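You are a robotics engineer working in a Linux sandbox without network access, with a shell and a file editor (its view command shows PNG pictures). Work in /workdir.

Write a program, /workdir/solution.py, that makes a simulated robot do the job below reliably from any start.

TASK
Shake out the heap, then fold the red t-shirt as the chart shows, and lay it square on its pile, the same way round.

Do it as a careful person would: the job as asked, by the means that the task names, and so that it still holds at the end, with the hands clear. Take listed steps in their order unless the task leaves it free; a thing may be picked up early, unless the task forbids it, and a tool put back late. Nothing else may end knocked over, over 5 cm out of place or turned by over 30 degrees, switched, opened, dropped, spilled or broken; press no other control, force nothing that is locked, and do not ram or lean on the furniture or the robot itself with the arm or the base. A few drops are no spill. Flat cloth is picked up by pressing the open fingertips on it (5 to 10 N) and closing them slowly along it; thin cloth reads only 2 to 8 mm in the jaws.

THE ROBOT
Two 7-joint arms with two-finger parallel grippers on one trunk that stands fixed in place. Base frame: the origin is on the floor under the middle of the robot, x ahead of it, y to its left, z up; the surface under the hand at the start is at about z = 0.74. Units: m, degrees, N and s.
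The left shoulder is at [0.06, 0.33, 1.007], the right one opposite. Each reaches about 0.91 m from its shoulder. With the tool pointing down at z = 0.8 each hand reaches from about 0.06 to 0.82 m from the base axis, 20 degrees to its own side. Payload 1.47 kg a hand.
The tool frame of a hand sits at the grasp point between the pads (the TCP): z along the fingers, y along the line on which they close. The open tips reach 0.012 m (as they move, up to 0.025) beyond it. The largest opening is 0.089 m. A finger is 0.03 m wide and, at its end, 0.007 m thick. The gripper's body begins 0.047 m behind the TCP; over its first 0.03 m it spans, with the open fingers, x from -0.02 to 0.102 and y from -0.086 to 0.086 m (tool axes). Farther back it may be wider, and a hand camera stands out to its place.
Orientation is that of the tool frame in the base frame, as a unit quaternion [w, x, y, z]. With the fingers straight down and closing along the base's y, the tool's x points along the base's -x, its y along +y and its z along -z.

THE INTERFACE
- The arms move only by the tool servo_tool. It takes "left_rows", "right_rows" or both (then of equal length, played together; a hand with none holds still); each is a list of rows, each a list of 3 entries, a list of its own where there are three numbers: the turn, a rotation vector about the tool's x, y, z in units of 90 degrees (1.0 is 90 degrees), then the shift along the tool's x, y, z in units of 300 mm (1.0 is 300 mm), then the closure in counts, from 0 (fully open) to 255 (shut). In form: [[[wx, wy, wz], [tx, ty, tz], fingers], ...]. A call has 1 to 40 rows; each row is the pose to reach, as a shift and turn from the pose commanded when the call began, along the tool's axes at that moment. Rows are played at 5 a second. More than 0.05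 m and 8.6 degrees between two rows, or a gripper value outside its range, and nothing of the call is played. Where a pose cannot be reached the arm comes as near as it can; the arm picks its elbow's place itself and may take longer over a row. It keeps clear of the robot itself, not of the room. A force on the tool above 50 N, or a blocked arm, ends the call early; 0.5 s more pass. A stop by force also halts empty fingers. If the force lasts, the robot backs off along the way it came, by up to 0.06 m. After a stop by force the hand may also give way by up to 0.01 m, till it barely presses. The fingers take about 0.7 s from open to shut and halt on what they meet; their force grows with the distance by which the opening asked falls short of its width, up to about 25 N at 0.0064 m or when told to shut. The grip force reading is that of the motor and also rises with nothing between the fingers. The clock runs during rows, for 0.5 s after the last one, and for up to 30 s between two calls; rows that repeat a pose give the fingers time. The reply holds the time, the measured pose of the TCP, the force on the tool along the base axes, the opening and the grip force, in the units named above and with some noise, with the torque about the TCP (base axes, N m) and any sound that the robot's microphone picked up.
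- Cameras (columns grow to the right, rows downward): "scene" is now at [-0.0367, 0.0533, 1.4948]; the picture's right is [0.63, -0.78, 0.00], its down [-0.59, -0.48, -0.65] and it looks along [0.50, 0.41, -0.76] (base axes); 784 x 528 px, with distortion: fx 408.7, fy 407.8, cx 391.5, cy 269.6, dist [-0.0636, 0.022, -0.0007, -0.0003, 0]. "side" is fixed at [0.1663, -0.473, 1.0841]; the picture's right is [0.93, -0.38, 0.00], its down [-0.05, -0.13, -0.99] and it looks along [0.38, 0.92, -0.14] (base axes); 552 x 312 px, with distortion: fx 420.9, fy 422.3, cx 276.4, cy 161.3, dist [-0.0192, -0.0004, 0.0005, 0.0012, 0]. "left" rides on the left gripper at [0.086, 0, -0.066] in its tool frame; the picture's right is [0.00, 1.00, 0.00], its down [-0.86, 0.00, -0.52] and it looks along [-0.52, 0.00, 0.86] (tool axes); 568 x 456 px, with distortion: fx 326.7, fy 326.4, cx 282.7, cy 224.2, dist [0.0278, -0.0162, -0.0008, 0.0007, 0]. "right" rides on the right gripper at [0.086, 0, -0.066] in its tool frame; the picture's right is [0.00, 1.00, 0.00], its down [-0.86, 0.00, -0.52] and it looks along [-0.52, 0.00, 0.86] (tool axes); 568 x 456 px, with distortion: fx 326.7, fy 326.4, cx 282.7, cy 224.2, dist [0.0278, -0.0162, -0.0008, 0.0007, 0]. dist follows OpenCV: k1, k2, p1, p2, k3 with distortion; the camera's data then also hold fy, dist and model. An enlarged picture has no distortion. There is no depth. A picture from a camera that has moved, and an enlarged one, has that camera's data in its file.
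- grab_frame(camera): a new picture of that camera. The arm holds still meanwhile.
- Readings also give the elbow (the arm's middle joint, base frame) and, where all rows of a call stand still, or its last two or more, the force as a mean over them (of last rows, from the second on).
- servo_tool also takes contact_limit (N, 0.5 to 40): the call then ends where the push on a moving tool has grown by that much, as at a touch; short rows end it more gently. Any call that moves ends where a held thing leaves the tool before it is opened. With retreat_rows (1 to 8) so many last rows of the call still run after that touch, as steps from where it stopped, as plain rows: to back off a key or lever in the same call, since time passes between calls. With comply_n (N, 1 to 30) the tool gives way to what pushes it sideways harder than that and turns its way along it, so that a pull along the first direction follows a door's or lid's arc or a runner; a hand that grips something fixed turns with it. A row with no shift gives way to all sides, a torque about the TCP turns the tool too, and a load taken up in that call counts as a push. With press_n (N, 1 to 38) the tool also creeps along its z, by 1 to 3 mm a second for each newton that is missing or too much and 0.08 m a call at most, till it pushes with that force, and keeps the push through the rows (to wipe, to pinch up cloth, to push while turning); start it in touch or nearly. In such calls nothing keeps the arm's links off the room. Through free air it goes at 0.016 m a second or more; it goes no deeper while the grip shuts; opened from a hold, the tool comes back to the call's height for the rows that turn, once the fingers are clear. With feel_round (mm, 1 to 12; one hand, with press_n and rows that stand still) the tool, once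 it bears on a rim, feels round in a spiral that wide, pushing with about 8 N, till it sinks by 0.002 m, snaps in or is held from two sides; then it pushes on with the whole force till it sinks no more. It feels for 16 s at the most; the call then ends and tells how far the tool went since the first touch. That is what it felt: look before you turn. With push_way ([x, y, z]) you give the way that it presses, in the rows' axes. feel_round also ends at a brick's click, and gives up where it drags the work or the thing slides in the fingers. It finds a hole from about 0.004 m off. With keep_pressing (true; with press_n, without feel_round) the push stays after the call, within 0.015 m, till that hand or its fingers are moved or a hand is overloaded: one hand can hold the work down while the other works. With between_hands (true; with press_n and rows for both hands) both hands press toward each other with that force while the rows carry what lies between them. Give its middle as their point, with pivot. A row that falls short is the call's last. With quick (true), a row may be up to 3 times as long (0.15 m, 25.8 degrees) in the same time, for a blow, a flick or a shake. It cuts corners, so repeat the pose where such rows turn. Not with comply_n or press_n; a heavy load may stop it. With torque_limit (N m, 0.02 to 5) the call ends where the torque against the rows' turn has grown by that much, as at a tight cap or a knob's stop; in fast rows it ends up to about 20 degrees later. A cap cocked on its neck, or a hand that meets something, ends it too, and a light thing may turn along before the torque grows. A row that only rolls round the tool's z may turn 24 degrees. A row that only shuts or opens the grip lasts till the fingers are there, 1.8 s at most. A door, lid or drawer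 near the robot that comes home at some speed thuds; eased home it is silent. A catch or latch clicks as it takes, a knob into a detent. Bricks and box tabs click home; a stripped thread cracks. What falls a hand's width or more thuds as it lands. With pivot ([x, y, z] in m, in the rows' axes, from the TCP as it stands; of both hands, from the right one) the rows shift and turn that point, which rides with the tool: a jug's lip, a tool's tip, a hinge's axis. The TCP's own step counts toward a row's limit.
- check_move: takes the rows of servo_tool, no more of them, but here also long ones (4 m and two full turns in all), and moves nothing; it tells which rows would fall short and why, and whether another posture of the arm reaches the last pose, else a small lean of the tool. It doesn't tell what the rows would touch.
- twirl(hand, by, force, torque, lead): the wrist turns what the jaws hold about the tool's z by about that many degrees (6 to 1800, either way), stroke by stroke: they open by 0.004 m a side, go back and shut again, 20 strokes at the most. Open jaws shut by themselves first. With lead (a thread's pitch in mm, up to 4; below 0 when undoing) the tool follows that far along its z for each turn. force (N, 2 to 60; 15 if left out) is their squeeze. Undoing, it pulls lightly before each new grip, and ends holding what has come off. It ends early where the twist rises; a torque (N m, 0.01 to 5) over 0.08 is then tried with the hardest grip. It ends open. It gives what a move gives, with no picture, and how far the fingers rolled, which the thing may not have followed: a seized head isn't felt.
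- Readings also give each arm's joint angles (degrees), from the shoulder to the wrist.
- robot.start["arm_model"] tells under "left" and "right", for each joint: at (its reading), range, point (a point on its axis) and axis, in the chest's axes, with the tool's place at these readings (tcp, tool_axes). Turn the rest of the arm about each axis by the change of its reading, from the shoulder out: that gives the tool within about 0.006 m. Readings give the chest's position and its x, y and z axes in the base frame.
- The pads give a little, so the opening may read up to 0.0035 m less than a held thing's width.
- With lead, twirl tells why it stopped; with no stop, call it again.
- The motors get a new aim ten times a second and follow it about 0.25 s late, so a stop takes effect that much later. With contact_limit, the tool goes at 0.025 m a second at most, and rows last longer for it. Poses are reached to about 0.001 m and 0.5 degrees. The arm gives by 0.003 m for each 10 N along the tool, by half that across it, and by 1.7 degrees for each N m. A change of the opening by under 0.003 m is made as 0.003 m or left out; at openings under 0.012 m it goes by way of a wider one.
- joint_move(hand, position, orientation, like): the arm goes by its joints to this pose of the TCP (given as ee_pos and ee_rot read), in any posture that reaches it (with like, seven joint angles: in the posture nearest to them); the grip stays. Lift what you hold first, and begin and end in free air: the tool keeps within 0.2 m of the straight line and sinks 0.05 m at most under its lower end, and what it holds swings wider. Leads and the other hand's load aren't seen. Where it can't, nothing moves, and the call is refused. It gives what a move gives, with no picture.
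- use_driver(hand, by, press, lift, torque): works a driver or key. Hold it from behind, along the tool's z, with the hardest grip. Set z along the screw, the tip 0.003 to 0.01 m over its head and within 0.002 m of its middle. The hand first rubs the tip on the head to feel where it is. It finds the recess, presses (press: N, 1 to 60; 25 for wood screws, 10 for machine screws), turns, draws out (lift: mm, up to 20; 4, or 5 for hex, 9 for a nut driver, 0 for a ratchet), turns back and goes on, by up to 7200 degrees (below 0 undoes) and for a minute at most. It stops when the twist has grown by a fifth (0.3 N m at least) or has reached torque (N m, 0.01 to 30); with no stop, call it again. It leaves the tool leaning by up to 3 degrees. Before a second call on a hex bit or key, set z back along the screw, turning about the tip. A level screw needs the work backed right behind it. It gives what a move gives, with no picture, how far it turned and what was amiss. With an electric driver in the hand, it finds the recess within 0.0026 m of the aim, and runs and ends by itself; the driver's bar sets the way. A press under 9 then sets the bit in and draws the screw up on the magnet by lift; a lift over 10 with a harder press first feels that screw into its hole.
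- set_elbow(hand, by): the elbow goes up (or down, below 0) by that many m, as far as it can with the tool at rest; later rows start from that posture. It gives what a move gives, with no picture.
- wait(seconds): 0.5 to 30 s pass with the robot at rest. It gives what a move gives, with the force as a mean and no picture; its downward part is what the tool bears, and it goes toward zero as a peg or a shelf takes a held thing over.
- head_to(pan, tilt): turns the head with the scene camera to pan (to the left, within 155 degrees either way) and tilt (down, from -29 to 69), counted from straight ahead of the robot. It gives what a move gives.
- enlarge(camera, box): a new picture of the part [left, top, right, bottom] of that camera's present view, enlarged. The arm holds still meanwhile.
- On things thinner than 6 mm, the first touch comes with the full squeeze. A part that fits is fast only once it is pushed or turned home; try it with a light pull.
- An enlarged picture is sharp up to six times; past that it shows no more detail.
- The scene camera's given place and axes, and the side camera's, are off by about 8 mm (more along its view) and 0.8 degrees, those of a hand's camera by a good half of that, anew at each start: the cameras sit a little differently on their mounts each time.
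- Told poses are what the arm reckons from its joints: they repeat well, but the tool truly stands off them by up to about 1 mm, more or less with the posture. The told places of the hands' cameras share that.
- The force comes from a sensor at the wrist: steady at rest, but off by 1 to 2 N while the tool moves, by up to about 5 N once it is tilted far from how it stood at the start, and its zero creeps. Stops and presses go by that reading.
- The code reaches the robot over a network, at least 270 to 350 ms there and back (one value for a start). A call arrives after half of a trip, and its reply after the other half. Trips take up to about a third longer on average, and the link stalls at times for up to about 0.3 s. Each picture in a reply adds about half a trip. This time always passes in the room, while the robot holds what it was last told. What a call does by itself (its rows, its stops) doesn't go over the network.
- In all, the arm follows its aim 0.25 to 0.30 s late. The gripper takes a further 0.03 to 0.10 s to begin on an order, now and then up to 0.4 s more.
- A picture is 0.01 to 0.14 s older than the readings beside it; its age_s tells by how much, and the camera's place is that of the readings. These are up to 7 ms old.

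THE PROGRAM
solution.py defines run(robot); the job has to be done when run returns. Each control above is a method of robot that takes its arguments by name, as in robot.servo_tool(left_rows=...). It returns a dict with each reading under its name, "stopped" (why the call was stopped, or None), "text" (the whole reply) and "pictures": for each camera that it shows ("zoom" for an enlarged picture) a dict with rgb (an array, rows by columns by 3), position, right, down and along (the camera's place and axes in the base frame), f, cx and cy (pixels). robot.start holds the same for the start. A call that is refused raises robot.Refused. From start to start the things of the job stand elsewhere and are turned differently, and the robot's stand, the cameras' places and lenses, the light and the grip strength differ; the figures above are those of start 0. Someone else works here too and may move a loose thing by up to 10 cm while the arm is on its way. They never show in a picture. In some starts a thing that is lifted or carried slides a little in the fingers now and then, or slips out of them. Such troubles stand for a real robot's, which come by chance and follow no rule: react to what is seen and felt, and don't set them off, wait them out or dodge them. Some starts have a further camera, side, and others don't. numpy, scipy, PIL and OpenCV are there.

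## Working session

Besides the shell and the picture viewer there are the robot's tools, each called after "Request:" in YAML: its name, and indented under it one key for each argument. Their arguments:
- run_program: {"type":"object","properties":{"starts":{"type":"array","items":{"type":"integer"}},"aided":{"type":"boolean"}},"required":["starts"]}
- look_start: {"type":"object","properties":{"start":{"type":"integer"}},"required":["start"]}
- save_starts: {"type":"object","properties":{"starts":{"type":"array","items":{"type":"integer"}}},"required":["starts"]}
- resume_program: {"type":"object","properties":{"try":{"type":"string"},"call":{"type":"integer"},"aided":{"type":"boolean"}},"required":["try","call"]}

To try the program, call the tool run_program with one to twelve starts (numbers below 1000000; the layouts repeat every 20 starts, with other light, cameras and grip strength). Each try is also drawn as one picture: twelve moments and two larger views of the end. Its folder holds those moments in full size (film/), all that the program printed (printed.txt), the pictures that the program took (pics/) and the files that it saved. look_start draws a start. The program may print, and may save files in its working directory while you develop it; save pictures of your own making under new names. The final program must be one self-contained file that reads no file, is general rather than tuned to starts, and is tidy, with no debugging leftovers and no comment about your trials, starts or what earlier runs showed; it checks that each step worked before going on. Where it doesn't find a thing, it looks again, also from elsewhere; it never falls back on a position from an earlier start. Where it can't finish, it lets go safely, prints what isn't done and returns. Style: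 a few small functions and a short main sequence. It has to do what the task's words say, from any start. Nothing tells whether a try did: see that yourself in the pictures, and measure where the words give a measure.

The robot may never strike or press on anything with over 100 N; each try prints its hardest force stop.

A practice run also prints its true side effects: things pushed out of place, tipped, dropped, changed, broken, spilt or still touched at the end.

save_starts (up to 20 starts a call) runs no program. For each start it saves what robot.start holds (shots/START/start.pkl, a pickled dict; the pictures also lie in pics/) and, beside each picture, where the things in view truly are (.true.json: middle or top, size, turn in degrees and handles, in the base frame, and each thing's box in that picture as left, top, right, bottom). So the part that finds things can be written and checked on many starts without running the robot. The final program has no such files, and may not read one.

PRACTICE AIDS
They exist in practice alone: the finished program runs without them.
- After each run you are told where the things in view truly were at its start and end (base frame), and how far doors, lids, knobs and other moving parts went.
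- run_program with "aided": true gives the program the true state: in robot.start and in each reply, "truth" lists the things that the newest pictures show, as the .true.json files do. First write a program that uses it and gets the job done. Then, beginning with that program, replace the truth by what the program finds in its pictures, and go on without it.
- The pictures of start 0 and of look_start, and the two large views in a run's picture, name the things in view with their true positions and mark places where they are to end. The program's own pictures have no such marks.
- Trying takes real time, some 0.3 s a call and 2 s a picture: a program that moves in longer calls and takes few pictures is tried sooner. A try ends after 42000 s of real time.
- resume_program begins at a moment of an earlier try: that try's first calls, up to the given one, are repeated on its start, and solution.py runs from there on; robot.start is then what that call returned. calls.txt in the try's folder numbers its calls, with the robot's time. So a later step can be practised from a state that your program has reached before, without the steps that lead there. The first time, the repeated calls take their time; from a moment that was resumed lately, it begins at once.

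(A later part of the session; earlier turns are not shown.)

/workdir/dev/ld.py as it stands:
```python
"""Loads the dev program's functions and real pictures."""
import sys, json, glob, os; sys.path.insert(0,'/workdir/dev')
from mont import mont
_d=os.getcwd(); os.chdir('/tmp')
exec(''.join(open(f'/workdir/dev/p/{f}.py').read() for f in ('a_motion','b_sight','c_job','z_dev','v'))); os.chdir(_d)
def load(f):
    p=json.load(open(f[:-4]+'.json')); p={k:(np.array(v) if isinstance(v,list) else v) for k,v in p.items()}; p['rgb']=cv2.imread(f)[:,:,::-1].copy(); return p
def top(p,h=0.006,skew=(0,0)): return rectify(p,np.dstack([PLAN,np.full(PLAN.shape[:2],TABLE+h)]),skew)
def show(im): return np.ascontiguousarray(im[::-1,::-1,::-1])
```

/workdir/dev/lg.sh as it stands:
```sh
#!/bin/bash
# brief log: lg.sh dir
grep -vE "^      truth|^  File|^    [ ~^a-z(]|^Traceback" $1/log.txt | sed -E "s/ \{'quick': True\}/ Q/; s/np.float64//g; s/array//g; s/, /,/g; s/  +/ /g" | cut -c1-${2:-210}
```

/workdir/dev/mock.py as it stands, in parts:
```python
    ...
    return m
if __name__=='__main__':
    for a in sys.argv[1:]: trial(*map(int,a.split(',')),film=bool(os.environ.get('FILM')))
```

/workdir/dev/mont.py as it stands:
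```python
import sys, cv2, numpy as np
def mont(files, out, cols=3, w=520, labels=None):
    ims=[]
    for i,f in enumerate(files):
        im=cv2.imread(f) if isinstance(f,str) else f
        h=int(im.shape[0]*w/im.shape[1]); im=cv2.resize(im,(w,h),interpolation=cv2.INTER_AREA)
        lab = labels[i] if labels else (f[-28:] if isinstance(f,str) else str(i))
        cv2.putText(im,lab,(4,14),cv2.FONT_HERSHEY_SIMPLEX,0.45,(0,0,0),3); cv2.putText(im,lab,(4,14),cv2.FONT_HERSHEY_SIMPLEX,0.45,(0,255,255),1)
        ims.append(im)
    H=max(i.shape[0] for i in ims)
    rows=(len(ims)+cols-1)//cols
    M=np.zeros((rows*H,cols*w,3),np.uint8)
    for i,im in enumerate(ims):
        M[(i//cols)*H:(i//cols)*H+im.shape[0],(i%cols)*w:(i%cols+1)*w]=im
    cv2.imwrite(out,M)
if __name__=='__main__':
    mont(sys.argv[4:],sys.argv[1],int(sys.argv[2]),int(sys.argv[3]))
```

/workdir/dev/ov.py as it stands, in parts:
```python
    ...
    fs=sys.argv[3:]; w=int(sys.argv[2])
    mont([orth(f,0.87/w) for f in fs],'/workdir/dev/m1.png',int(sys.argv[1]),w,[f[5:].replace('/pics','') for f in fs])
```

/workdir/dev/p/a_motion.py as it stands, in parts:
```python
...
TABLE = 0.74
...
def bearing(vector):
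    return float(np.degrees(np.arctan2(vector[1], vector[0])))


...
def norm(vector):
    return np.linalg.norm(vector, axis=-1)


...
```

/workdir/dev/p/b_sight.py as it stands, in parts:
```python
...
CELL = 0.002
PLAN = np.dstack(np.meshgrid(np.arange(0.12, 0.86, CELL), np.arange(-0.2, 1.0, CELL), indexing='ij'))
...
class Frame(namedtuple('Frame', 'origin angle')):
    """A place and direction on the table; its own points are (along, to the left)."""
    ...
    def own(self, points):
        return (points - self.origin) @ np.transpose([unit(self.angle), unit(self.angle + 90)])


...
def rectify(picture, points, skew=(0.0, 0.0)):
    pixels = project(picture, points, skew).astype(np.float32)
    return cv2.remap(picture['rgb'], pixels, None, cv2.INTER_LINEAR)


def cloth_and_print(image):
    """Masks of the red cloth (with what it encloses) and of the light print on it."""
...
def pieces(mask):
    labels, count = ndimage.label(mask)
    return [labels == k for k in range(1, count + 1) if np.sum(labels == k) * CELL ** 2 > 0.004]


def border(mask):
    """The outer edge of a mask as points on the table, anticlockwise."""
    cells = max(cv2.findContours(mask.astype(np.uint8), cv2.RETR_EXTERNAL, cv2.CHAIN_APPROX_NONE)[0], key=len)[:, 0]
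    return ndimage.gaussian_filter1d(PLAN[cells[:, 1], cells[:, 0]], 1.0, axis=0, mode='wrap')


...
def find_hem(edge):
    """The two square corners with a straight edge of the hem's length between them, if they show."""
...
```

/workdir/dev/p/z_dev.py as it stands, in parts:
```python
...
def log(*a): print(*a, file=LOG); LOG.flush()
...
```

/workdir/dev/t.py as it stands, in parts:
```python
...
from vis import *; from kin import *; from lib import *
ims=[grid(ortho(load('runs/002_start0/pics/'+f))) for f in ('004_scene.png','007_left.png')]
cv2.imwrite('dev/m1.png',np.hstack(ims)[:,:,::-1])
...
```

```bash
cd /workdir; cat > dev/tv.py <<'E'
"""Top views: tv.py cols width box pics..."""
import sys; sys.path.insert(0,'/workdir/dev')
from ld import *
def tv(f,box=(0.17,0.77,0.15,0.78),z=0.006,res=0.001):
    G=np.dstack(np.meshgrid(np.arange(box[1],box[0],-res),np.arange(box[3],box[2],-res),indexing='ij')); im=rectify(load(f),np.dstack([G,np.full(G.shape[:2],TABLE+z)]))[:,:,::-1].copy()
    m=np.percentile(im,97); im=np.clip(255*(im/m)**0.8*0.92,0,255).astype(np.uint8)
    for x in np.arange(-0.2,1.1,0.1):
        for y in np.arange(-0.2,1.1,0.1): cv2.circle(im,(int((box[3]-y)/res),int((box[1]-x)/res)),2,(255,80,0),-1)
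    return im
if __name__=='__main__':
    fs=sys.argv[4:]; box=(0.17,0.77,0.15,0.78) if sys.argv[3]=='-' else eval(sys.argv[3])
    mont([tv(f,box[:4],*box[4:]) for f in fs],'/workdir/dev/m1.png',int(sys.argv[1]),int(sys.argv[2]),[f.replace('runs/','').replace('/pics','').replace('_left.png','').replace('start','s') for f in fs])
E
python3 dev/tv.py 5 315 - $(ls runs/009_start2/pics/*left.png | tail -n +6 | head -8) $(ls runs/009_start14/pics/*left.png | tail -n +6 | head -7)
```

```text
(no output)
```

View /workdir/dev/m1.png

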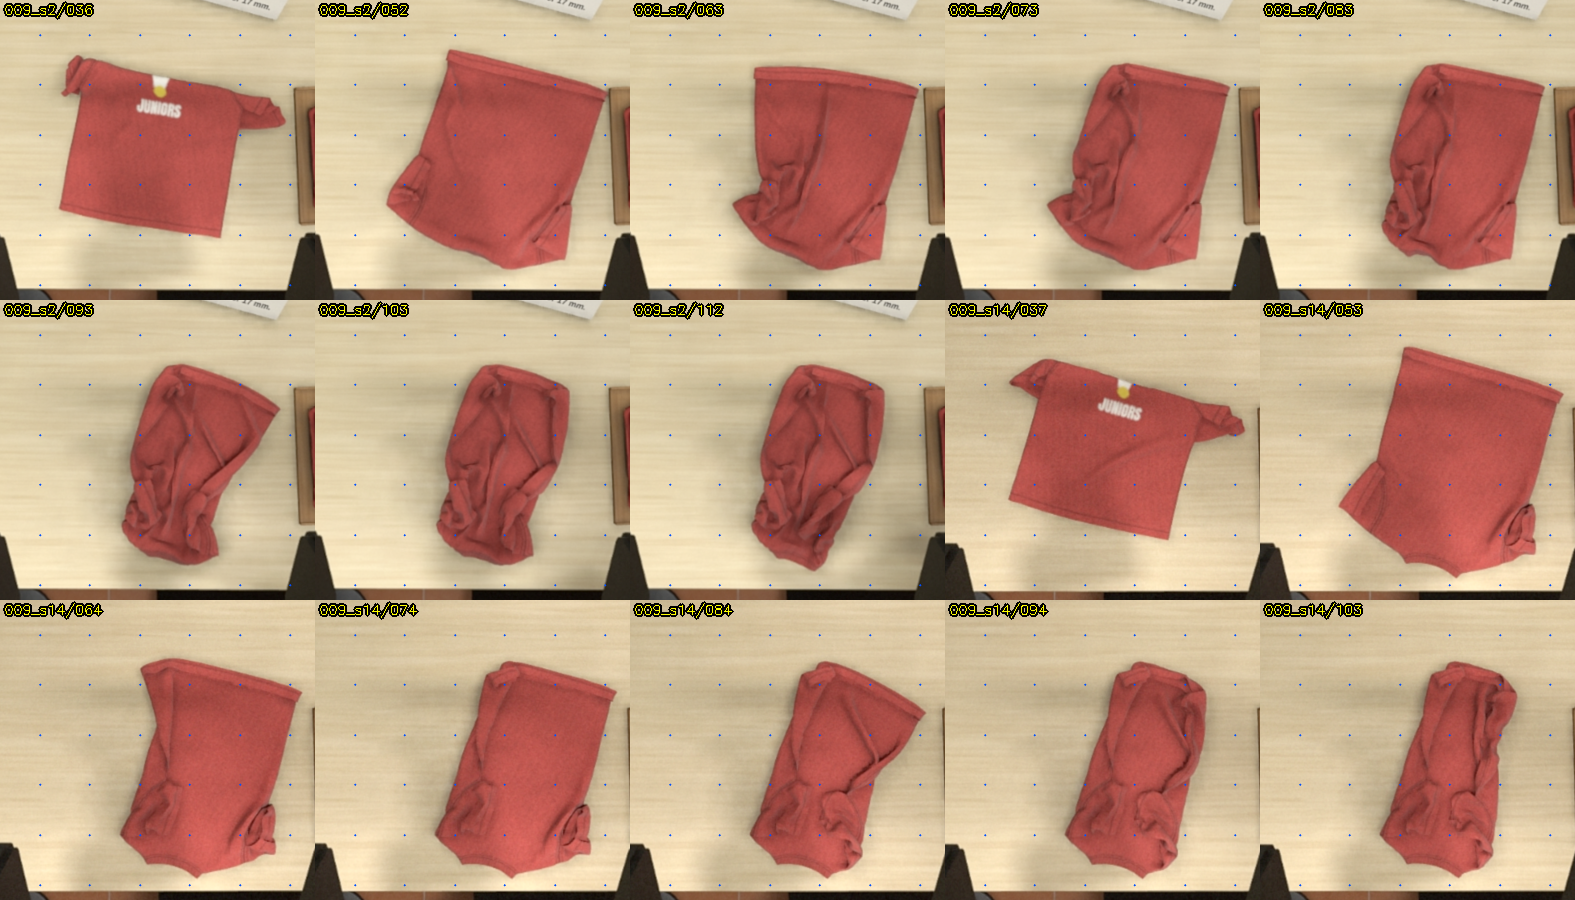

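```bash
cd /workdir; d=runs/009_start14/pics; ls $d | grep png | tr '\n' ' '; python3 dev/mont.py dev/m2.png 4 400 $(ls $d/*side.png | tail -n +2) $(ls $d/*scene.png | tail -n +2) $(ls $d/*left.png | tail -n 2) $(ls runs/009_start2/pics/*left.png | tail -n 2)
```

```text
000_left.png 000_right.png 000_scene.png 000_side.png 006_left.png 009_left.png 011_left.png 014_left.png 037_left.png 045_scene.png 046_side.png 049_side.png 053_left.png 054_side.png 060_side.png 064_left.png 070_side.png 074_left.png 080_side.png 084_left.png 090_side.png 094_left.png 100_side.png 103_left.png 104_side.png 110_side.png 114_left.png 115_side.png 121_scene.png 122_side.png 126_left.png 127_scene.png 128_side.png 
```

View /workdir/dev/m2.png

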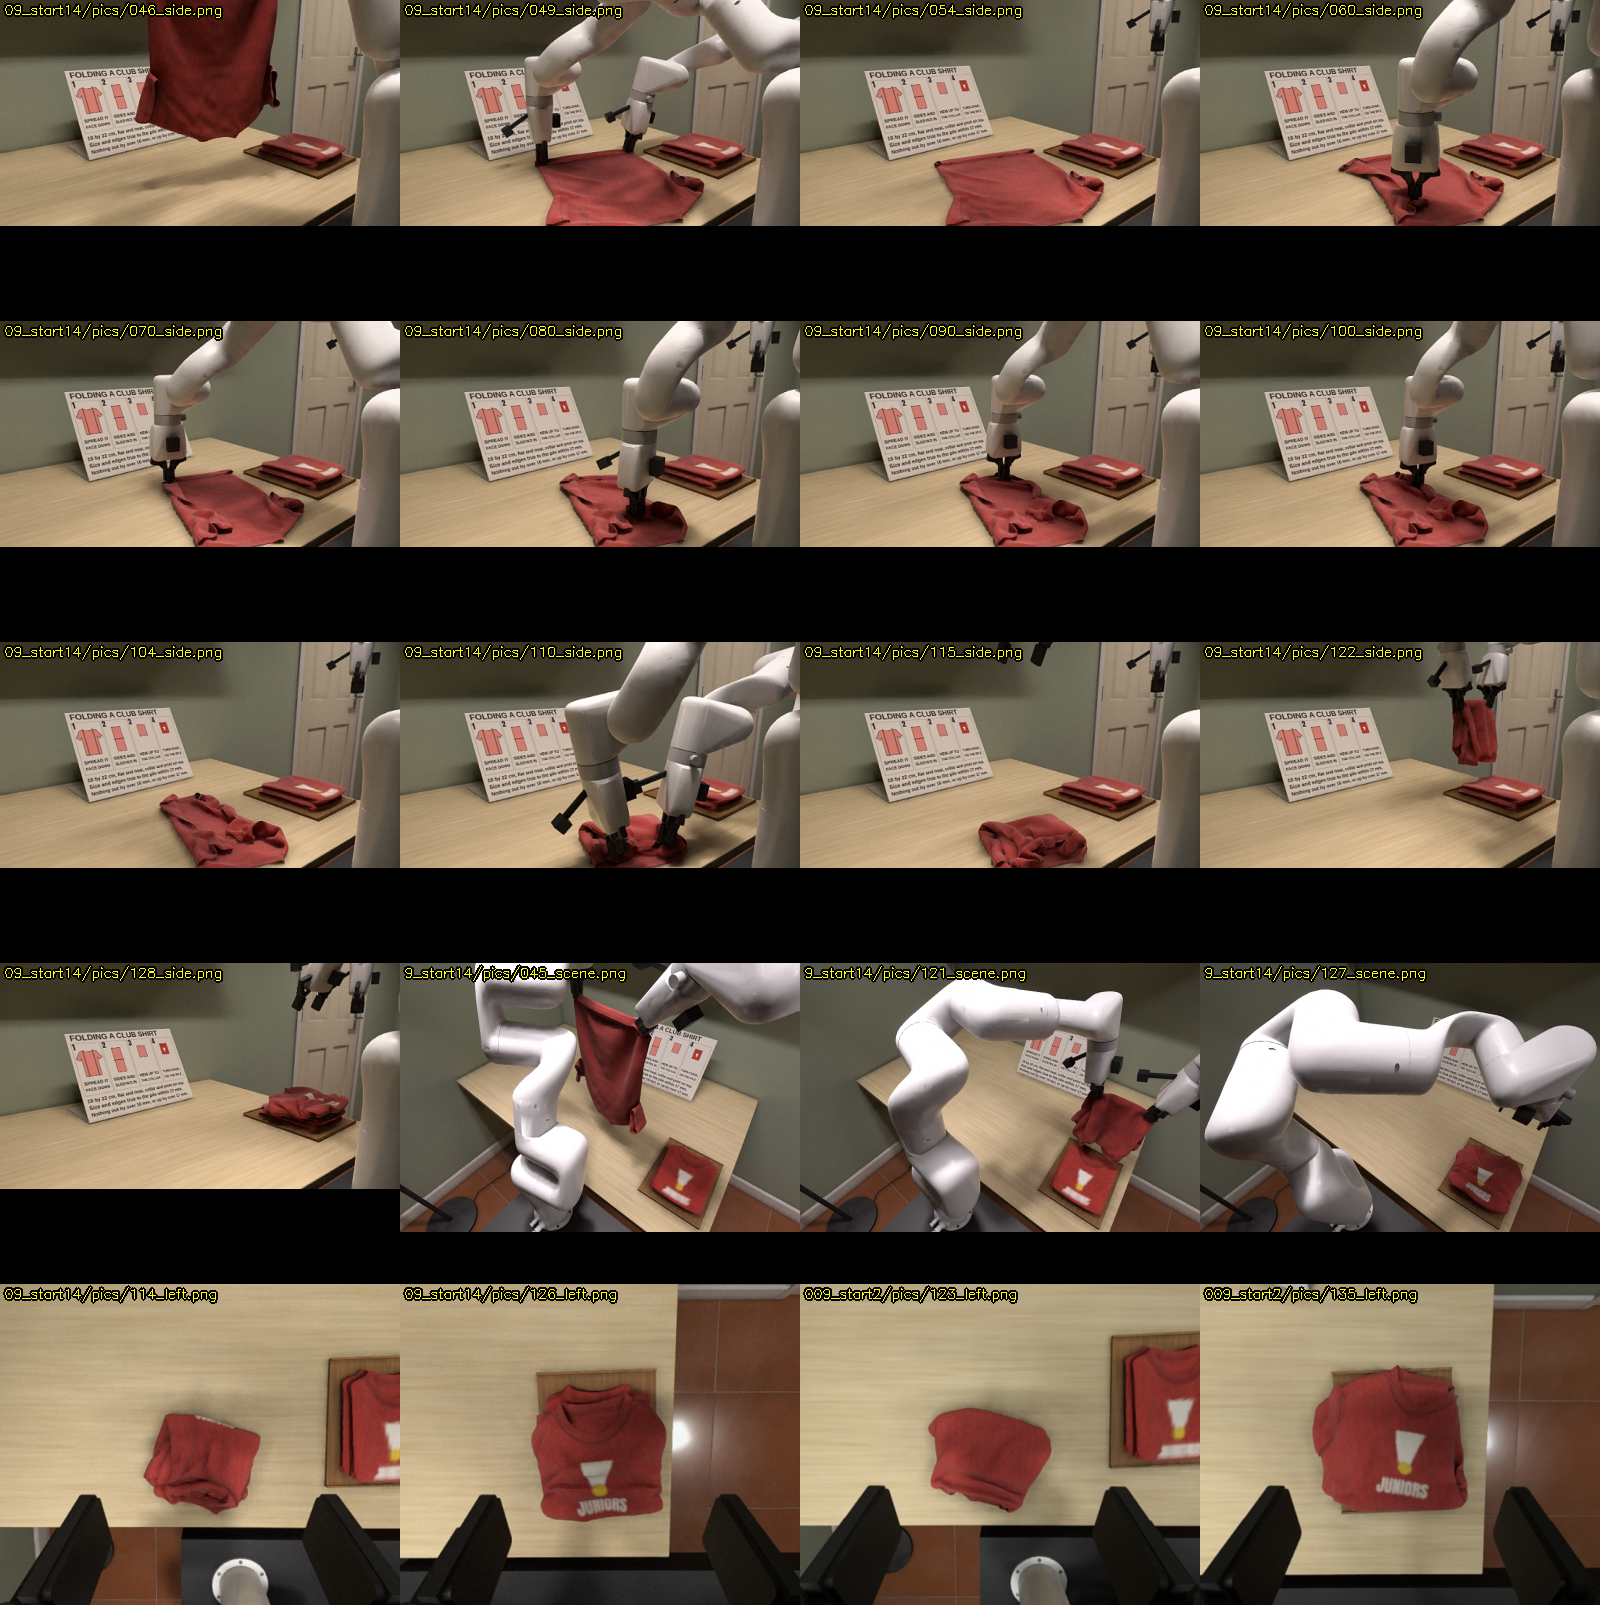

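```bash
cd /workdir; cat > /tmp/a.py <<'E'
import sys; sys.path.insert(0,'/workdir/dev')
from ld import *
ims=[];lab=[]
for k in (0,1,2,5,7,11,14,3,4,8):
    d=f'/workdir/runs/009_start{k}/pics'
    for f in sorted(glob.glob(d+'/*scene.png'))[1:3]:
        if int(f[-13:-10])>100: continue
        p=load(f); left,right=np.array([0.456,0.526,1.26]),np.array([0.384,0.274,1.265])
        across, drop = np.meshgrid(np.linspace(1.4, -0.4, 230), np.arange(-0.02, 0.47, CELL))
        im=rectify(p,right + across[..., None] * (left - right) - drop[..., None] * [0, 0, 1]); c,l=cloth_and_print(im); o=im.copy(); o[l^ndimage.binary_erosion(l)]=(0,255,0)
        ims.append(o[:,:,::-1].copy()); lab.append(f'{k} {f[-13:-10]}')
mont(ims,'/workdir/dev/m2.png',8,195,lab)
E
python3 /tmp/a.py; python3 dev/tv.py 6 262 0.17,0.77,0.15,0.85 $(for k in 0 1 5 7 11 3 4 8; do ls runs/009_start$k/pics/*left.png | tail -n +6 | head -2; done); grep truth runs/009_start14/log.txt | tail -n 8 | cut -c1-250;  dev/lg.sh runs/009_start6 | tail -n 9;  dev/lg.sh runs/009_start9 | tail -n 14
```

```text
      truth [[0.281, 0.508, 0.758], [0.267, 0.414, 0.744], [0.321, 0.391, 0.744], [0.309, 0.453, 0.747]] neck [0.244, 0.433, 0.743] open 0.27 top 0.787 {}
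      truth [[0.273, 0.504, 0.744], [0.267, 0.411, 0.746], [0.322, 0.39, 0.744], [0.309, 0.453, 0.748]] neck [0.245, 0.432, 0.742] open 0.27 top 0.79 {}
      truth [[0.273, 0.504, 0.744], [0.267, 0.411, 0.746], [0.322, 0.39, 0.744], [0.309, 0.453, 0.748]] neck [0.245, 0.432, 0.742] open 0.27 top 0.79 {}
      truth [[0.5, 0.145, 0.855], [0.517, -0.005, 0.833], [0.536, 0.03, 0.932], [0.515, 0.082, 0.911]] neck [0.53, 0.051, 0.851] open 0.12 top 1.048 {}
      truth [[0.508, 0.145, 0.854], [0.528, -0.004, 0.833], [0.54, 0.03, 0.931], [0.519, 0.082, 0.91]] neck [0.539, 0.051, 0.851] open 0.11 top 1.048 {}
      truth [[0.476, 0.151, 0.777], [0.506, -0.008, 0.795], [0.413, 0.032, 0.813], [0.433, 0.081, 0.802]] neck [0.497, 0.049, 0.802] open 0.28 top 0.832 {}
      truth [[0.476, 0.151, 0.777], [0.506, -0.008, 0.795], [0.413, 0.032, 0.813], [0.433, 0.081, 0.802]] neck [0.497, 0.049, 0.802] open 0.28 top 0.832 {}
      truth [[0.476, 0.151, 0.777], [0.506, -0.008, 0.795], [0.413, 0.032, 0.813], [0.433, 0.081, 0.802]] neck [0.497, 0.049, 0.802] open 0.28 top 0.832 {}
 t35.1 r522 n1 |l [0.457 0.578 1.197] e4 F[-0.1,-0.8,-0.3] o0.0037 q[2,10,-41,65,7,108,-80] |r [0.383 0.224 1.201] e3 F[0.0,0.2,-0.3] o0.0044 q[56,19,6,58,-2,79,57]
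 t36.1 r554 n1 |l [0.46 0.589 1.198] e3 F[-0.5,-2.6,0.3] o0.0037 q[-1,12,-42,61,9,109,-82] |r [0.38 0.213 1.2 ] e4 F[0.3,1.9,-0.2] o0.0044 q[56,19,6,58,-2,81,56]
 t38.1 r634 n8 Q |l [0.466 0.59 1.203] e8 F[-10.7,-15.7,2.0] o0.0041 q[-1,8,-38,67,8,103,-80] |r [0.397 0.229 0.964] e241 F[0.7,16.2,-1.5] o0.0044 q[54,38,6,60,-2,80,55]
 STOP stopped in row 6 (right hand): the arm was blocked; the commanded pose is now the measured one
SETBACK Traceback (most recent call last):
<run_path>.Setback: stopped in row 6 (right hand): the arm was blocked; the commanded pose is now the measured one

 t40.3 r678 n5 |l [0.48 0.59 1.237] e26 F[-0.2,-0.3,0.1] o0.0352 q[-14,24,-38,37,18,120,-82] |r [0.397 0.219 1.108] e90 F[-0.1,-0.1,-0.1] o0.0352 q[55,34,6,45,-2,92,55]
 ASTRAY time: 40.3 / left_ee_pos: [0.4786,0.5897,1.2618] / left_ee_rot: [-0.014,0.93,-0.368,0.015] / left_ft_force: [-0.2,-0.3,0.1] / left_torque: [0.04,-0.03,0.0] / left_opening: 0.0352 / left_grip_force: 0.1 
 t33.2 r390 n1 |l [0.447 0.529 1.2 ] e0 F[0.6,-0.6,-0.7] o0.0078 q[2,0,-29,74,0,106,-41] |r [0.393 0.273 1.206] e2 F[0.5,0.6,-0.4] o0.0015 q[57,23,7,57,-3,69,58]
 t34.5 r430 n1 |l [0.451 0.554 1.201] e1 F[-0.1,-0.4,-0.1] o0.0078 q[-1,4,-31,69,2,107,-46] |r [0.389 0.249 1.206] e2 F[0.3,0.0,-0.4] o0.0015 q[56,21,7,56,-3,75,57]
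 t35.6 r467 n1 |l [0.454 0.565 1.2 ] e1 F[0.1,-0.4,-0.5] o0.0078 q[-2,6,-32,67,3,108,-47] |r [0.385 0.237 1.205] e2 F[0.4,0.5,-0.5] o0.0015 q[56,20,7,57,-3,77,58]
 t36.8 r503 n1 |l [0.457 0.578 1.2 ] e1 F[0.1,-0.6,0.0] o0.0078 q[-4,9,-33,64,5,108,-50] |r [0.382 0.225 1.205] e2 F[-0.4,0.8,-0.7] o0.0015 q[56,20,7,55,-3,81,57]
 t38.0 r540 n1 |l [0.46 0.59 1.2 ] e1 F[-0.3,-0.8,-0.4] o0.0078 q[-6,11,-34,61,6,109,-51] |r [0.38 0.212 1.205] e2 F[0.2,0.4,-0.3] o0.0015 q[55,22,7,51,-3,86,56]
 t39.2 r574 n1 |l [0.462 0.601 1.201] e1 F[0.1,-1.9,-0.9] o0.0078 q[-9,14,-34,58,8,110,-53] |r [0.378 0.201 1.205] e3 F[0.6,1.7,-0.3] o0.0015 q[55,22,7,51,-3,89,56]
 t40.3 r606 n1 |l [0.465 0.613 1.201] e1 F[-0.5,-4.3,-0.5] o0.0078 q[-11,17,-34,54,10,112,-55] |r [0.374 0.189 1.205] e4 F[0.9,4.3,-0.1] o0.0015 q[55,22,7,50,-3,92,56]
 t42.9 r678 n8 Q |l [0.498 0.605 1.106] e100 F[-0.3,-1.1,0.2] o0.0 q[-7,13,-31,75,6,95,-51] |r [0.408 0.178 1.101] e108 F[1.2,-1.8,-3.1] o0.0015 q[52,29,6,52,-3,93,53]
 STOP stopped in row 6 (left hand): the held thing left the tool; the commanded pose is now the measured one
SETBACK Traceback (most recent call last):
<run_path>.Setback: stopped in row 6 (left hand): the held thing left the tool; the commanded pose is now the measured one

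 t45.1 r732 n5 |l [0.496 0.608 1.154] e7 F[-0.2,0.0,0.2] o0.0348 q[-10,18,-31,60,9,105,-52] |r [0.404 0.177 1.149] e8 F[0.4,0.3,-0.4] o0.0348 q[54,42,6,22,-4,110,53]
 t48.4 r760 n6 Q |l [0.448 0.472 1.248] e7 F[0.6,-0.1,0.3] o0.0888 q[-1,-26,-17,101,0,80,-17] |r [ 0.4 -0.218 1.058] e12 F[0.1,-0.2,-0.1] o0.0888 q[34,-25,-13,123,-5,80,3]
```

View /workdir/dev/m2.png

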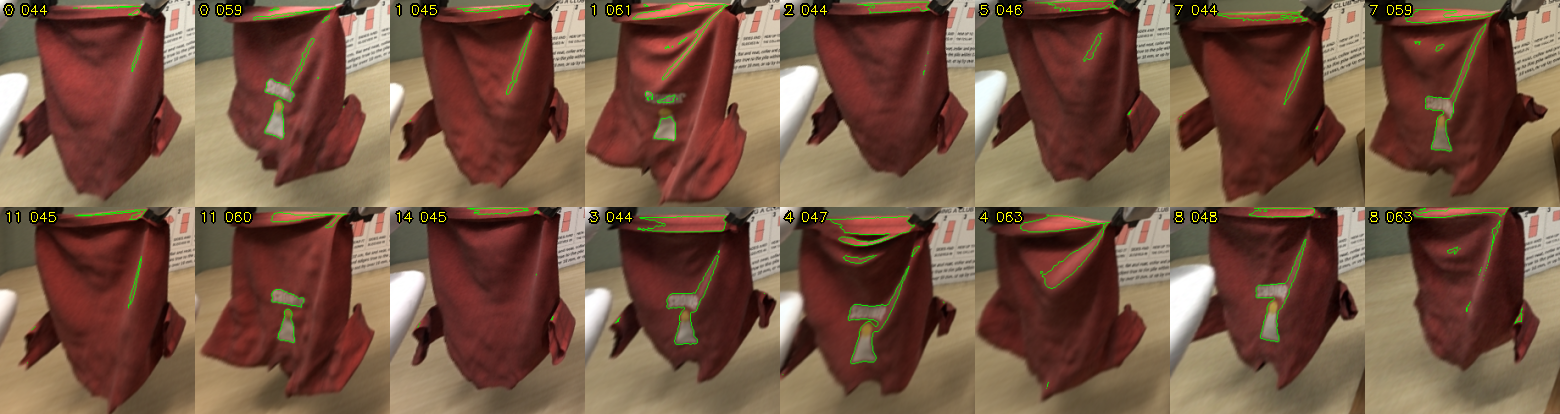

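View /workdir/dev/m1.png

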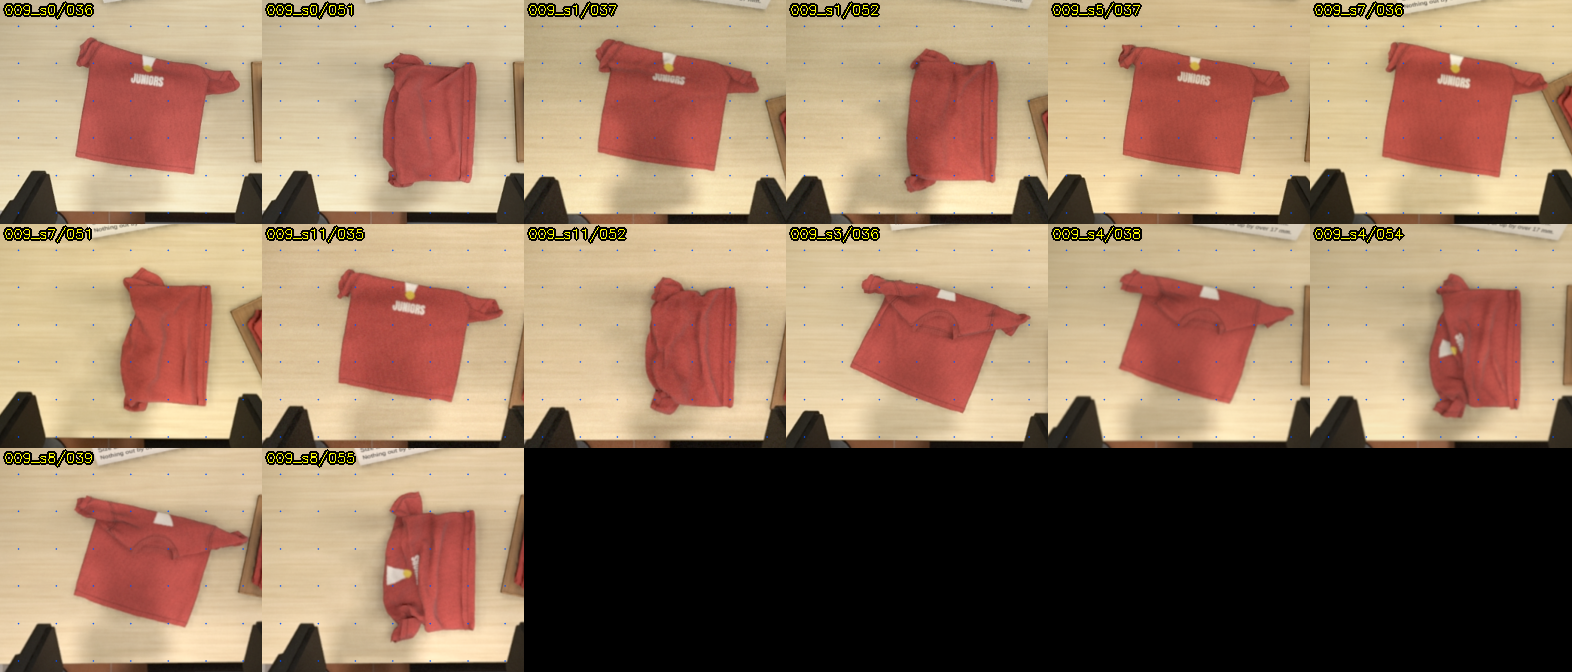

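```bash
cd /workdir; python3 dev/tv.py 2 780 0.19,0.72,0.17,0.72,0.006,0.0007 runs/009_start2/pics/052_left.png runs/009_start14/pics/053_left.png; for k in 2 14; do grep -B1 -A1 "^place" runs/009_start$k/log.txt | cut -c1-220; done; dev/lg.sh runs/009_start14 170| sed -n '/^place/,$p' | grep -v "o0.08"
```

```text
      truth [[0.644, 0.517, 0.749], [0.563, 0.206, 0.754], [0.282, 0.337, 0.756], [0.386, 0.586, 0.752]] neck [0.262, 0.46, 0.745] open 0.82 top 0.769 {}
place Frame(origin=array([0.235, 0.465]), angle=-16.0) frame Frame(origin=array([0.235, 0.486]), angle=np.float64(-18.65791235541031)) missing 0.049193495504995376 light 0
      truth [[0.644, 0.517, 0.749], [0.563, 0.206, 0.754], [0.282, 0.337, 0.756], [0.386, 0.586, 0.752]] neck [0.262, 0.46, 0.745] open 0.82 top 0.769 {}
      truth [[0.654, 0.497, 0.755], [0.562, 0.19, 0.752], [0.284, 0.279, 0.777], [0.346, 0.588, 0.758]] neck [0.243, 0.435, 0.743] open 0.86 top 0.777 {}
place Frame(origin=array([0.235, 0.45 ]), angle=-16.0) frame Frame(origin=array([0.23 , 0.452]), angle=np.float64(-14.835273907601596)) missing 0.03605551275463989 light 0
      truth [[0.654, 0.497, 0.755], [0.562, 0.19, 0.752], [0.284, 0.279, 0.777], [0.346, 0.588, 0.758]] neck [0.243, 0.435, 0.743] open 0.86 top 0.777 {}
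place Frame(origin=([0.235,0.45 ]),angle=-16.0) frame Frame(origin=([0.23 ,0.452]),angle=(-14.835273907601596)) missing 0.03605551275463989 light 0
 t79.8 r1424 n10 Q |l [0.395 0.583 0.758] e1 F[-0.1,-0.2,0.0] o0.024 q[18,17,-53,139,25,33,-102]
 t81.0 r1441 n2 |l [0.395 0.583 0.744] e1 F[-0.2,-0.1,2.4] o0.024 q[16,20,-51,138,31,32,-106]
 t82.7 r1478 n4 |l [0.388 0.576 0.744] e4 F[1.5,0.8,5.9] o0.0048 q[17,19,-51,141,30,30,-105]
fold_in [0.133 0.179] held 0.11943559320650506 0.15793052345130024 travel 0.06993052345130024
 t84.7 r1517 n6 |l [0.354 0.453 0.756] e1 F[0.4,-0.1,0.4] o0.0028 q[33,-9,-60,159,-18,26,-56]
 t87.3 r1550 n7 |l [0.353 0.454 0.896] e1 F[-0.1,-0.2,0.1] o0.03 q[22,-36,-42,149,-26,62,-47]
side 1 [0.079,0.099,0.095,0.092,0.091,0.091,0.087,0.107,0.131,0.14] [0.377 0.147]
 t92.9 r1566 n11 Q |l [0.629 0.485 0.759] e1 F[0.0,-0.3,0.0] o0.0244 q[11,41,-31,97,26,49,-46]
 t94.1 r1578 n2 |l [0.63 0.485 0.744] e1 F[-0.4,-0.6,2.7] o0.0244 q[10,42,-30,98,27,48,-47]
 t95.7 r1608 n4 |l [0.627 0.474 0.744] e3 F[0.0,0.8,4.3] o0.0028 q[11,41,-30,99,27,47,-46]
fold_in [0.377 0.147] held 0.37749606246856743 0.12175486552992454 travel 0.033754865529924544
 t97.7 r1646 n6 |l [0.61 0.412 0.755] e1 F[-0.2,0.0,0.9] o0.0028 q[20,35,-32,107,26,45,-40]
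 t100.4 r1695 n7 |l [0.609 0.412 0.895] e1 F[0.2,-0.4,-0.3] o0.03 q[23,22,-37,101,15,62,-34]
side 1 [0.081,0.1,0.095,0.093,0.092,0.09,0.084,0.083,0.086,0.077] [0.052 0.102]
 t105.9 r1725 n11 Q |l [0.309 0.251 0.758] e2 F[0.0,-0.1,0.1] o0.024 q[22,-17,-6,171,-4,26,37]
 t107.1 r1748 n2 |l [0.312 0.248 0.746] e3 F[-1.1,0.7,5.2] o0.0244 q[23,-13,-6,170,-4,23,38]
 t108.7 r1781 n4 |l [0.31 0.258 0.746] e5 F[0.4,-2.1,6.3] o0.0048 q[22,-14,-7,172,-4,22,35]
fold_in [ 0.137 -0.187] held 0.12403220337599656 -0.16541526921401212 travel 0.07741526921401212
 t110.9 r1823 n6 |l [0.344 0.395 0.755] e1 F[0.0,-0.5,0.4] o0.0024 q[9,-11,-24,165,-10,25,10]
 t113.5 r1869 n7 |l [0.342 0.396 0.895] e0 F[-0.1,-0.2,-0.3] o0.0304 q[7,-36,-19,155,-12,60,14]
side -1 [0.101,0.117,0.11,0.108,0.108,0.11,0.135,0.151,0.161,0.129] [ 0.37 -0.167]
 t119.1 r1886 n11 Q |l [0.545 0.209 0.759] e1 F[0.0,-0.2,0.2] o0.024 q[25,22,-11,122,7,36,-6]
 t120.3 r1898 n2 |l [0.545 0.209 0.744] e1 F[-0.4,-0.3,3.0] o0.024 q[25,24,-11,122,7,35,-6]
 t121.9 r1927 n4 |l [0.549 0.219 0.744] e4 F[-0.3,-1.7,4.8] o0.0048 q[23,24,-11,122,8,35,-8]
fold_in [ 0.366 -0.167] held 0.36639773640942885 -0.14241768556548035 travel 0.05441768556548035
 t123.9 r1968 n6 |l [0.571 0.311 0.755] e0 F[-0.2,-0.2,0.7] o0.0048 q[16,25,-15,119,10,38,-20]
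 t126.6 r2007 n7 |l [0.572 0.311 0.894] e1 F[-0.1,-0.3,-0.2] o0.0304 q[18,11,-17,112,4,58,-15]
side -1 [0.101,0.117,0.111,0.109,0.108,0.108,0.111,0.111,0.101,0.093] [ 0.289 -0.114]
 t132.1 r2027 n11 Q |l [0.483 0.281 0.758] e0 F[0.0,-0.3,0.1] o0.024 q[17,11,-10,138,4,31,-11]
 t133.3 r2042 n2 |l [0.484 0.281 0.745] e2 F[-0.8,-0.2,4.0] o0.024 q[17,14,-10,138,4,29,-11]
 t135.1 r2070 n4 |l [0.488 0.291 0.745] e4 F[0.0,-1.3,5.8] o0.0036 q[16,14,-10,137,6,29,-14]
fold_in [ 0.289 -0.114] held 0.2892148896189891 -0.08856470718265469 travel 0.0005647071826546946
 t137.1 r2098 n6 |l [0.494 0.322 0.755] e0 F[-0.2,-0.4,0.2] o0.0036 q[13,13,-11,136,5,31,-18]
 t139.8 r2127 n7 |l [0.494 0.322 0.895] e1 F[0.1,-0.4,-0.1] o0.03 q[13,-4,-12,129,-1,55,-13]
spots {'left': Spot(xy=([0.626,0.407]),inward=(165.1647260923984)),'right': Spot(xy=([0.594,0.294]),inward=(165.1647260923984))}
 t146.1 r2144 n12 Q |l [0.625 0.407 0.761] e1 F[0.1,-0.4,0.2] o0.0404 q[1,38,-16,95,26,58,47] |r [0.594 0.294 0.765] e1 F[0.7,-1.4,-0.2] o0.04 q[40,66,14,58,-9,26,-7]
 t147.3 r2160 n2 |l [0.626 0.407 0.748] e1 F[-0.3,0.0,3.5] o0.0404 q[1,40,-16,95,26,56,47] |r [0.594 0.294 0.753] e3 F[0.6,-1.6,2.5] o0.04 q[40,67,14,58,-10,24,-7]
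 t149.4 r2196 n4 |l [0.608 0.411 0.749] e4 F[0.6,-0.7,5.6] o0.0064 q[1,37,-16,100,26,54,45] |r [0.58 0.305 0.754] e6 F[1.3,-2.3,5.3] o0.0044 q[42,67,13,58,-9,25,-5]
 t153.6 r2283 n16 |l [0.298 0.493 0.766] e1 F[0.1,-0.4,0.8] o0.006 q[-6,-6,-33,156,6,41,31] |r [0.268 0.387 0.766] e0 F[0.9,-0.6,0.4] o0.004 q[67,59,11,61,-12,48,23]
 t156.2 r2333 n6 |l [0.3 0.5 0.894] e1 F[0.1,-0.5,0.2] o0.03 q[-9,-25,-30,145,-4,67,42] |r [0.266 0.38 0.895] e1 F[0.2,-0.6,0.4] o0.03 q[67,49,13,57,-11,62,22]
spots {'left': Spot(xy=([0.429,0.469]),inward=(165.1647260923984)),'right': Spot(xy=([0.393,0.32 ]),inward=(165.1647260923984))}
 t162.9 r2366 n12 Q |l [0.429 0.469 0.772] e0 F[0.0,-0.4,0.5] o0.0556 q[-3,19,-19,124,9,59,47] |r [0.392 0.32 0.772] e1 F[0.0,-0.7,0.9] o0.0552 q[53,58,8,62,15,53,-27]
 t164.1 r2393 n2 |l [0.429 0.469 0.758] e1 F[0.1,-0.5,0.4] o0.0556 q[-4,20,-18,124,10,57,46] |r [0.392 0.32 0.757] e1 F[0.2,-0.5,1.4] o0.0552 q[53,60,8,62,15,51,-27]
 t165.7 r2451 n4 |l [0.404 0.477 0.751] e5 F[1.2,-1.3,7.4] o0.008 q[-9,10,-18,140,20,40,31] |r [0.367 0.328 0.752] e5 F[0.8,0.1,5.1] o0.0076 q[65,54,-2,71,6,42,-14]
 t171.0 r2599 n22 |l [0.536 0.122 1.019] e2 F[0.1,-0.8,-0.3] o0.0076 q[3,4,16,102,12,70,106] |r [ 0.542 -0.03 1.021] e1 F[0.7,0.0,-0.1] o0.0072 q[41,13,-17,90,16,73,-70]
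 t175.1 r2715 n12 |l [0.335 0.113 0.804] e1 F[0.8,-0.6,2.0] o0.0076 q[19,-18,34,173,30,-1,114] |r [ 0.342 -0.039 0.806] e2 F[1.2,-0.2,0.7] o0.0072 q[22,-7,18,160,-47,2,-4
 t177.3 r2761 n6 |l [0.322 0.121 0.89 ] e1 F[0.4,-0.7,-0.5] o0.0444 q[21,-47,28,171,27,29,116] |r [ 0.329 -0.047 0.893] e2 F[1.3,-0.8,-0.8] o0.0452 q[50,-28,-2,162,-19,22
```

View /workdir/dev/m1.png

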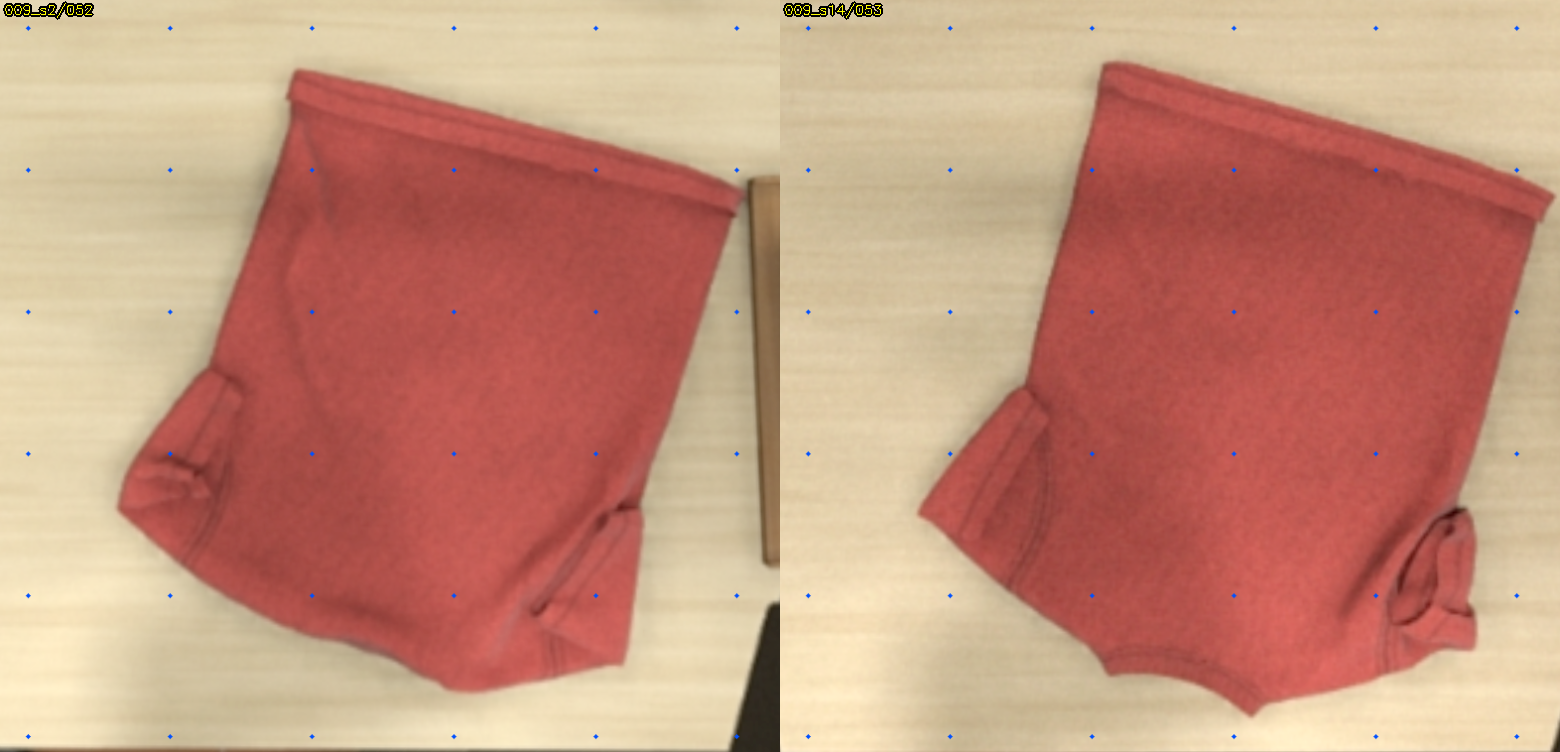

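```bash
cd /workdir; cat > /tmp/a.py <<'E'
import sys,re; sys.path.insert(0,'/workdir/dev')
from ld import *
for k in (0,1,2,5,7,11,14,3,4,8):
    d=f'/workdir/runs/009_start{k}'; L=open(d+'/log.txt').read().split('\n')
    skew=[float(x) for x in re.findall(r'skew \[(.*)\]',''.join(l for l in L if l.startswith('pile')))[0].split()]
    i=[j for j,l in enumerate(L) if 'hem misfit' in l][1]; T=np.array(eval(re.findall(r'truth (\[\[.*?\]\])',L[i-1])[0]))[:2,:2]
    f=sorted(glob.glob(d+'/pics/*left.png'))[5]; out=[]
    for sk in (skew,(0,0)):
        m=max(pieces(cloth_and_print(top(load(f),0.003,sk))[0]&(PLAN[...,1]>0.25)),key=np.sum); e=border(m); h=find_hem(e)
        F=Frame(h[0],bearing(h[1]-h[0])); o=F.own(e); w=norm(h[1]-h[0])
        To=F.own(T); To=To[np.argsort(To[:,0])]
        bot=[np.median(o[(abs(o[:,0]-x)<0.01)&(abs(o[:,1])<0.02),1]) for x in (0.025,w-0.025)]; sd=[np.median(o[(abs(o[:,1]-0.025)<0.01)&(abs(o[:,0]-x)<0.03),0]) for x in (0,w)]
        out.append(np.round(1000*np.r_[bot-To[:,1],sd-To[:,0]],1))
    s=[]
    for f in sorted(glob.glob(d+'/pics/*scene.png'))[1:3]:
        if int(f[-13:-10])>100: continue
        left,right=np.array([0.456,0.526,1.26]),np.array([0.384,0.274,1.265]); across, drop = np.meshgrid(np.linspace(-0.2,1.2,180), np.arange(0.03, 0.45, CELL))
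        im=rectify(load(f),left + across[..., None] * (right-left) - drop[..., None] * [0, 0, 1]); c,l=cloth_and_print(im); im=im.astype(float)
        s.append([int((c&(im[...,2]>t*im[...,0])&(im[...,1]>t*im[...,0])).sum()) for t in (0.55,0.62)])
    print(k,*out,s)
E
python3 /tmp/a.py; sed -n '/^class Cloth/,$p' dev/cloth.py | head -30 | cut -c1-260
```

```text
0 [ 1.9  2.   1.4 -6.8] [ 7.8  7.8  4.6 -4. ] [[1, 0], [1191, 1035]]
1 [-0.7  2.4  1.4 -1.2] [ 0.7  3.7 -3.7 -6. ] [[0, 0], [1100, 939]]
2 [-2.3 -2.5  2.   0.6] [-0.6 -0.  -1.7 -2.9] [[2, 0]]
5 [-1.7 -1.5 -0.7 -1. ] [ 1.1  2.8 -0.7 -1.7] [[0, 0]]
7 [-1.3 -1.2  1.3 -2.9] [ 2.8  3.4 -1.2 -6.1] [[0, 0], [944, 779]]
11 [-1.8  1.1  0.8  1.1] [-2.1  0.3  1.6  2.2] [[0, 0], [935, 791]]
14 [-4.9 -4.   1.6  0.1] [-4.4 -3.5  3.1  1.3] [[0, 0]]
3 [ 0.7 -0.6  2.7 -2. ] [-2.9 -5.7  0.8 -3.1] [[1136, 990]]
4 [ 0.  -1.2  2.3  1.7] [-1.4 -2.9  3.1  1.4] [[1339, 1137], [0, 0]]
8 [-0.2  3.1  3.   2.8] [2.  4.5 7.4 6.6] [[1183, 1024], [0, 0]]
class Cloth:
    def __init__(s,bend=0.016,mu=0.6,mut=0.5,seam=0.0,h=0.002,dt=0.000625,damp=1.2,kc=0.1,sp=0.0125):
        s.P,s.T,s.side=mesh(sp); P,T=s.P,s.T; n=s.n=len(P); s.dt=dt; s.h=h; rng=np.random.default_rng(0)
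        ed={}
        for ti,t in enumerate(T):
            for a in range(3): ed.setdefault((min(t[a],t[a-1]),max(t[a],t[a-1])),[]).append((t[a-2],s.side[ti]))
        keys=list(ed); keys=[keys[i] for i in rng.permutation(len(keys))]
        s.E=i32(keys); s.L=f32(np.linalg.norm(P[s.E[:,0],:2]-P[s.E[:,1],:2],axis=1))
        s.BE=i32([k for k in keys if len(ed[k])==1 or ed[k][0][1]!=ed[k][1][1]])
        Bi=[];Bk=[]; A=np.abs(np.cross(P[T[:,1]]*[1,1,0]-P[T[:,0]]*[1,1,0],P[T[:,2]]*[1,1,0]-P[T[:,0]]*[1,1,0])[:,2]).sum()/2; am=A/n
        for k in keys:
            if len(ed[k])!=2: continue
            ids=[k[0],k[1],ed[k][0][0],ed[k][1][0]]; a,b,c,d=P[ids,:2]; e=b-a; l=np.linalg.norm(e); e=e/l
            cr=lambda p:abs(e[0]*(p-a)[1]-e[1]*(p-a)[0]); h1,h2=cr(c),cr(d); t1,t2=(c-a)@e/l,(d-a)@e/l
            st=seam if ed[k][0][1]!=ed[k][1][1] else 1
            if st==0: continue
            q=np.array([-(1-t1)/h1-(1-t2)/h2,-t1/h1-t2/h2,1/h1,1/h2]); kk=st*9.81*bend**3*2*l/(h1+h2)/am*dt*dt
            Bi.append(ids); Bk+=[q,q*kk/(1+kk*q@q)]
        s.Bi=i32(Bi); s.Bk=f32(Bk); s.Ti=i32(T); s.uv=v4(P*[1,1,0.013]); s.SE=i32(np.r_[np.c_[np.arange(n),np.arange(n)],s.E])
        s.x=v4(P*[1,1,h*0.55]+[0,0.2,0.003]); s.xp=s.x.copy(); s.v=np.zeros((n,4),'f'); s.kv=s.v.copy(); s.ex=s.v.copy(); s.w=np.ones(n,'f')
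        s.cap=150000; s.head=np.zeros(65536,'i'); s.nxt=np.zeros(n,'i'); s.cand=np.zeros((s.cap,4),'i'); s.cnt=np.zeros(32,'i'); s.ci=s.cand.copy(); s.cw=np.zeros((2*s.cap,4),'f'); s.cn=np.zeros((s.cap,4),'f')
        s.ns=2500; s.S=np.zeros((10*s.ns,2),'i'); s.box=np.zeros((70,4),'f'); s.nbox=0; s.par=f32([dt,h,mu,mut,1-damp*dt,0.5,kc*0.5,0.001]); s.x0=None; s.age=0
    @property
    def X(s): return s.x[:,:3]+ORG
    def set(s,X): s.x[:,:3]=X-ORG; s.v[:]=0; s.x0=None
    def boxes(s,bs):
        s.nbox=len(bs)
        for j,(o,R,hs,v,mu,coarse) in enumerate(bs):
            s.box[7*j,:3]=o-ORG; s.box[7*j+1:7*j+4,:3]=R.T; s.box[7*j+4,:3]=hs; s.box[7*j+5,:3]=v; s.box[7*j+6,:3]=(mu,0.0015,s.n if coarse else 0)
    def advance(s,blocks=4,sub=4):
```

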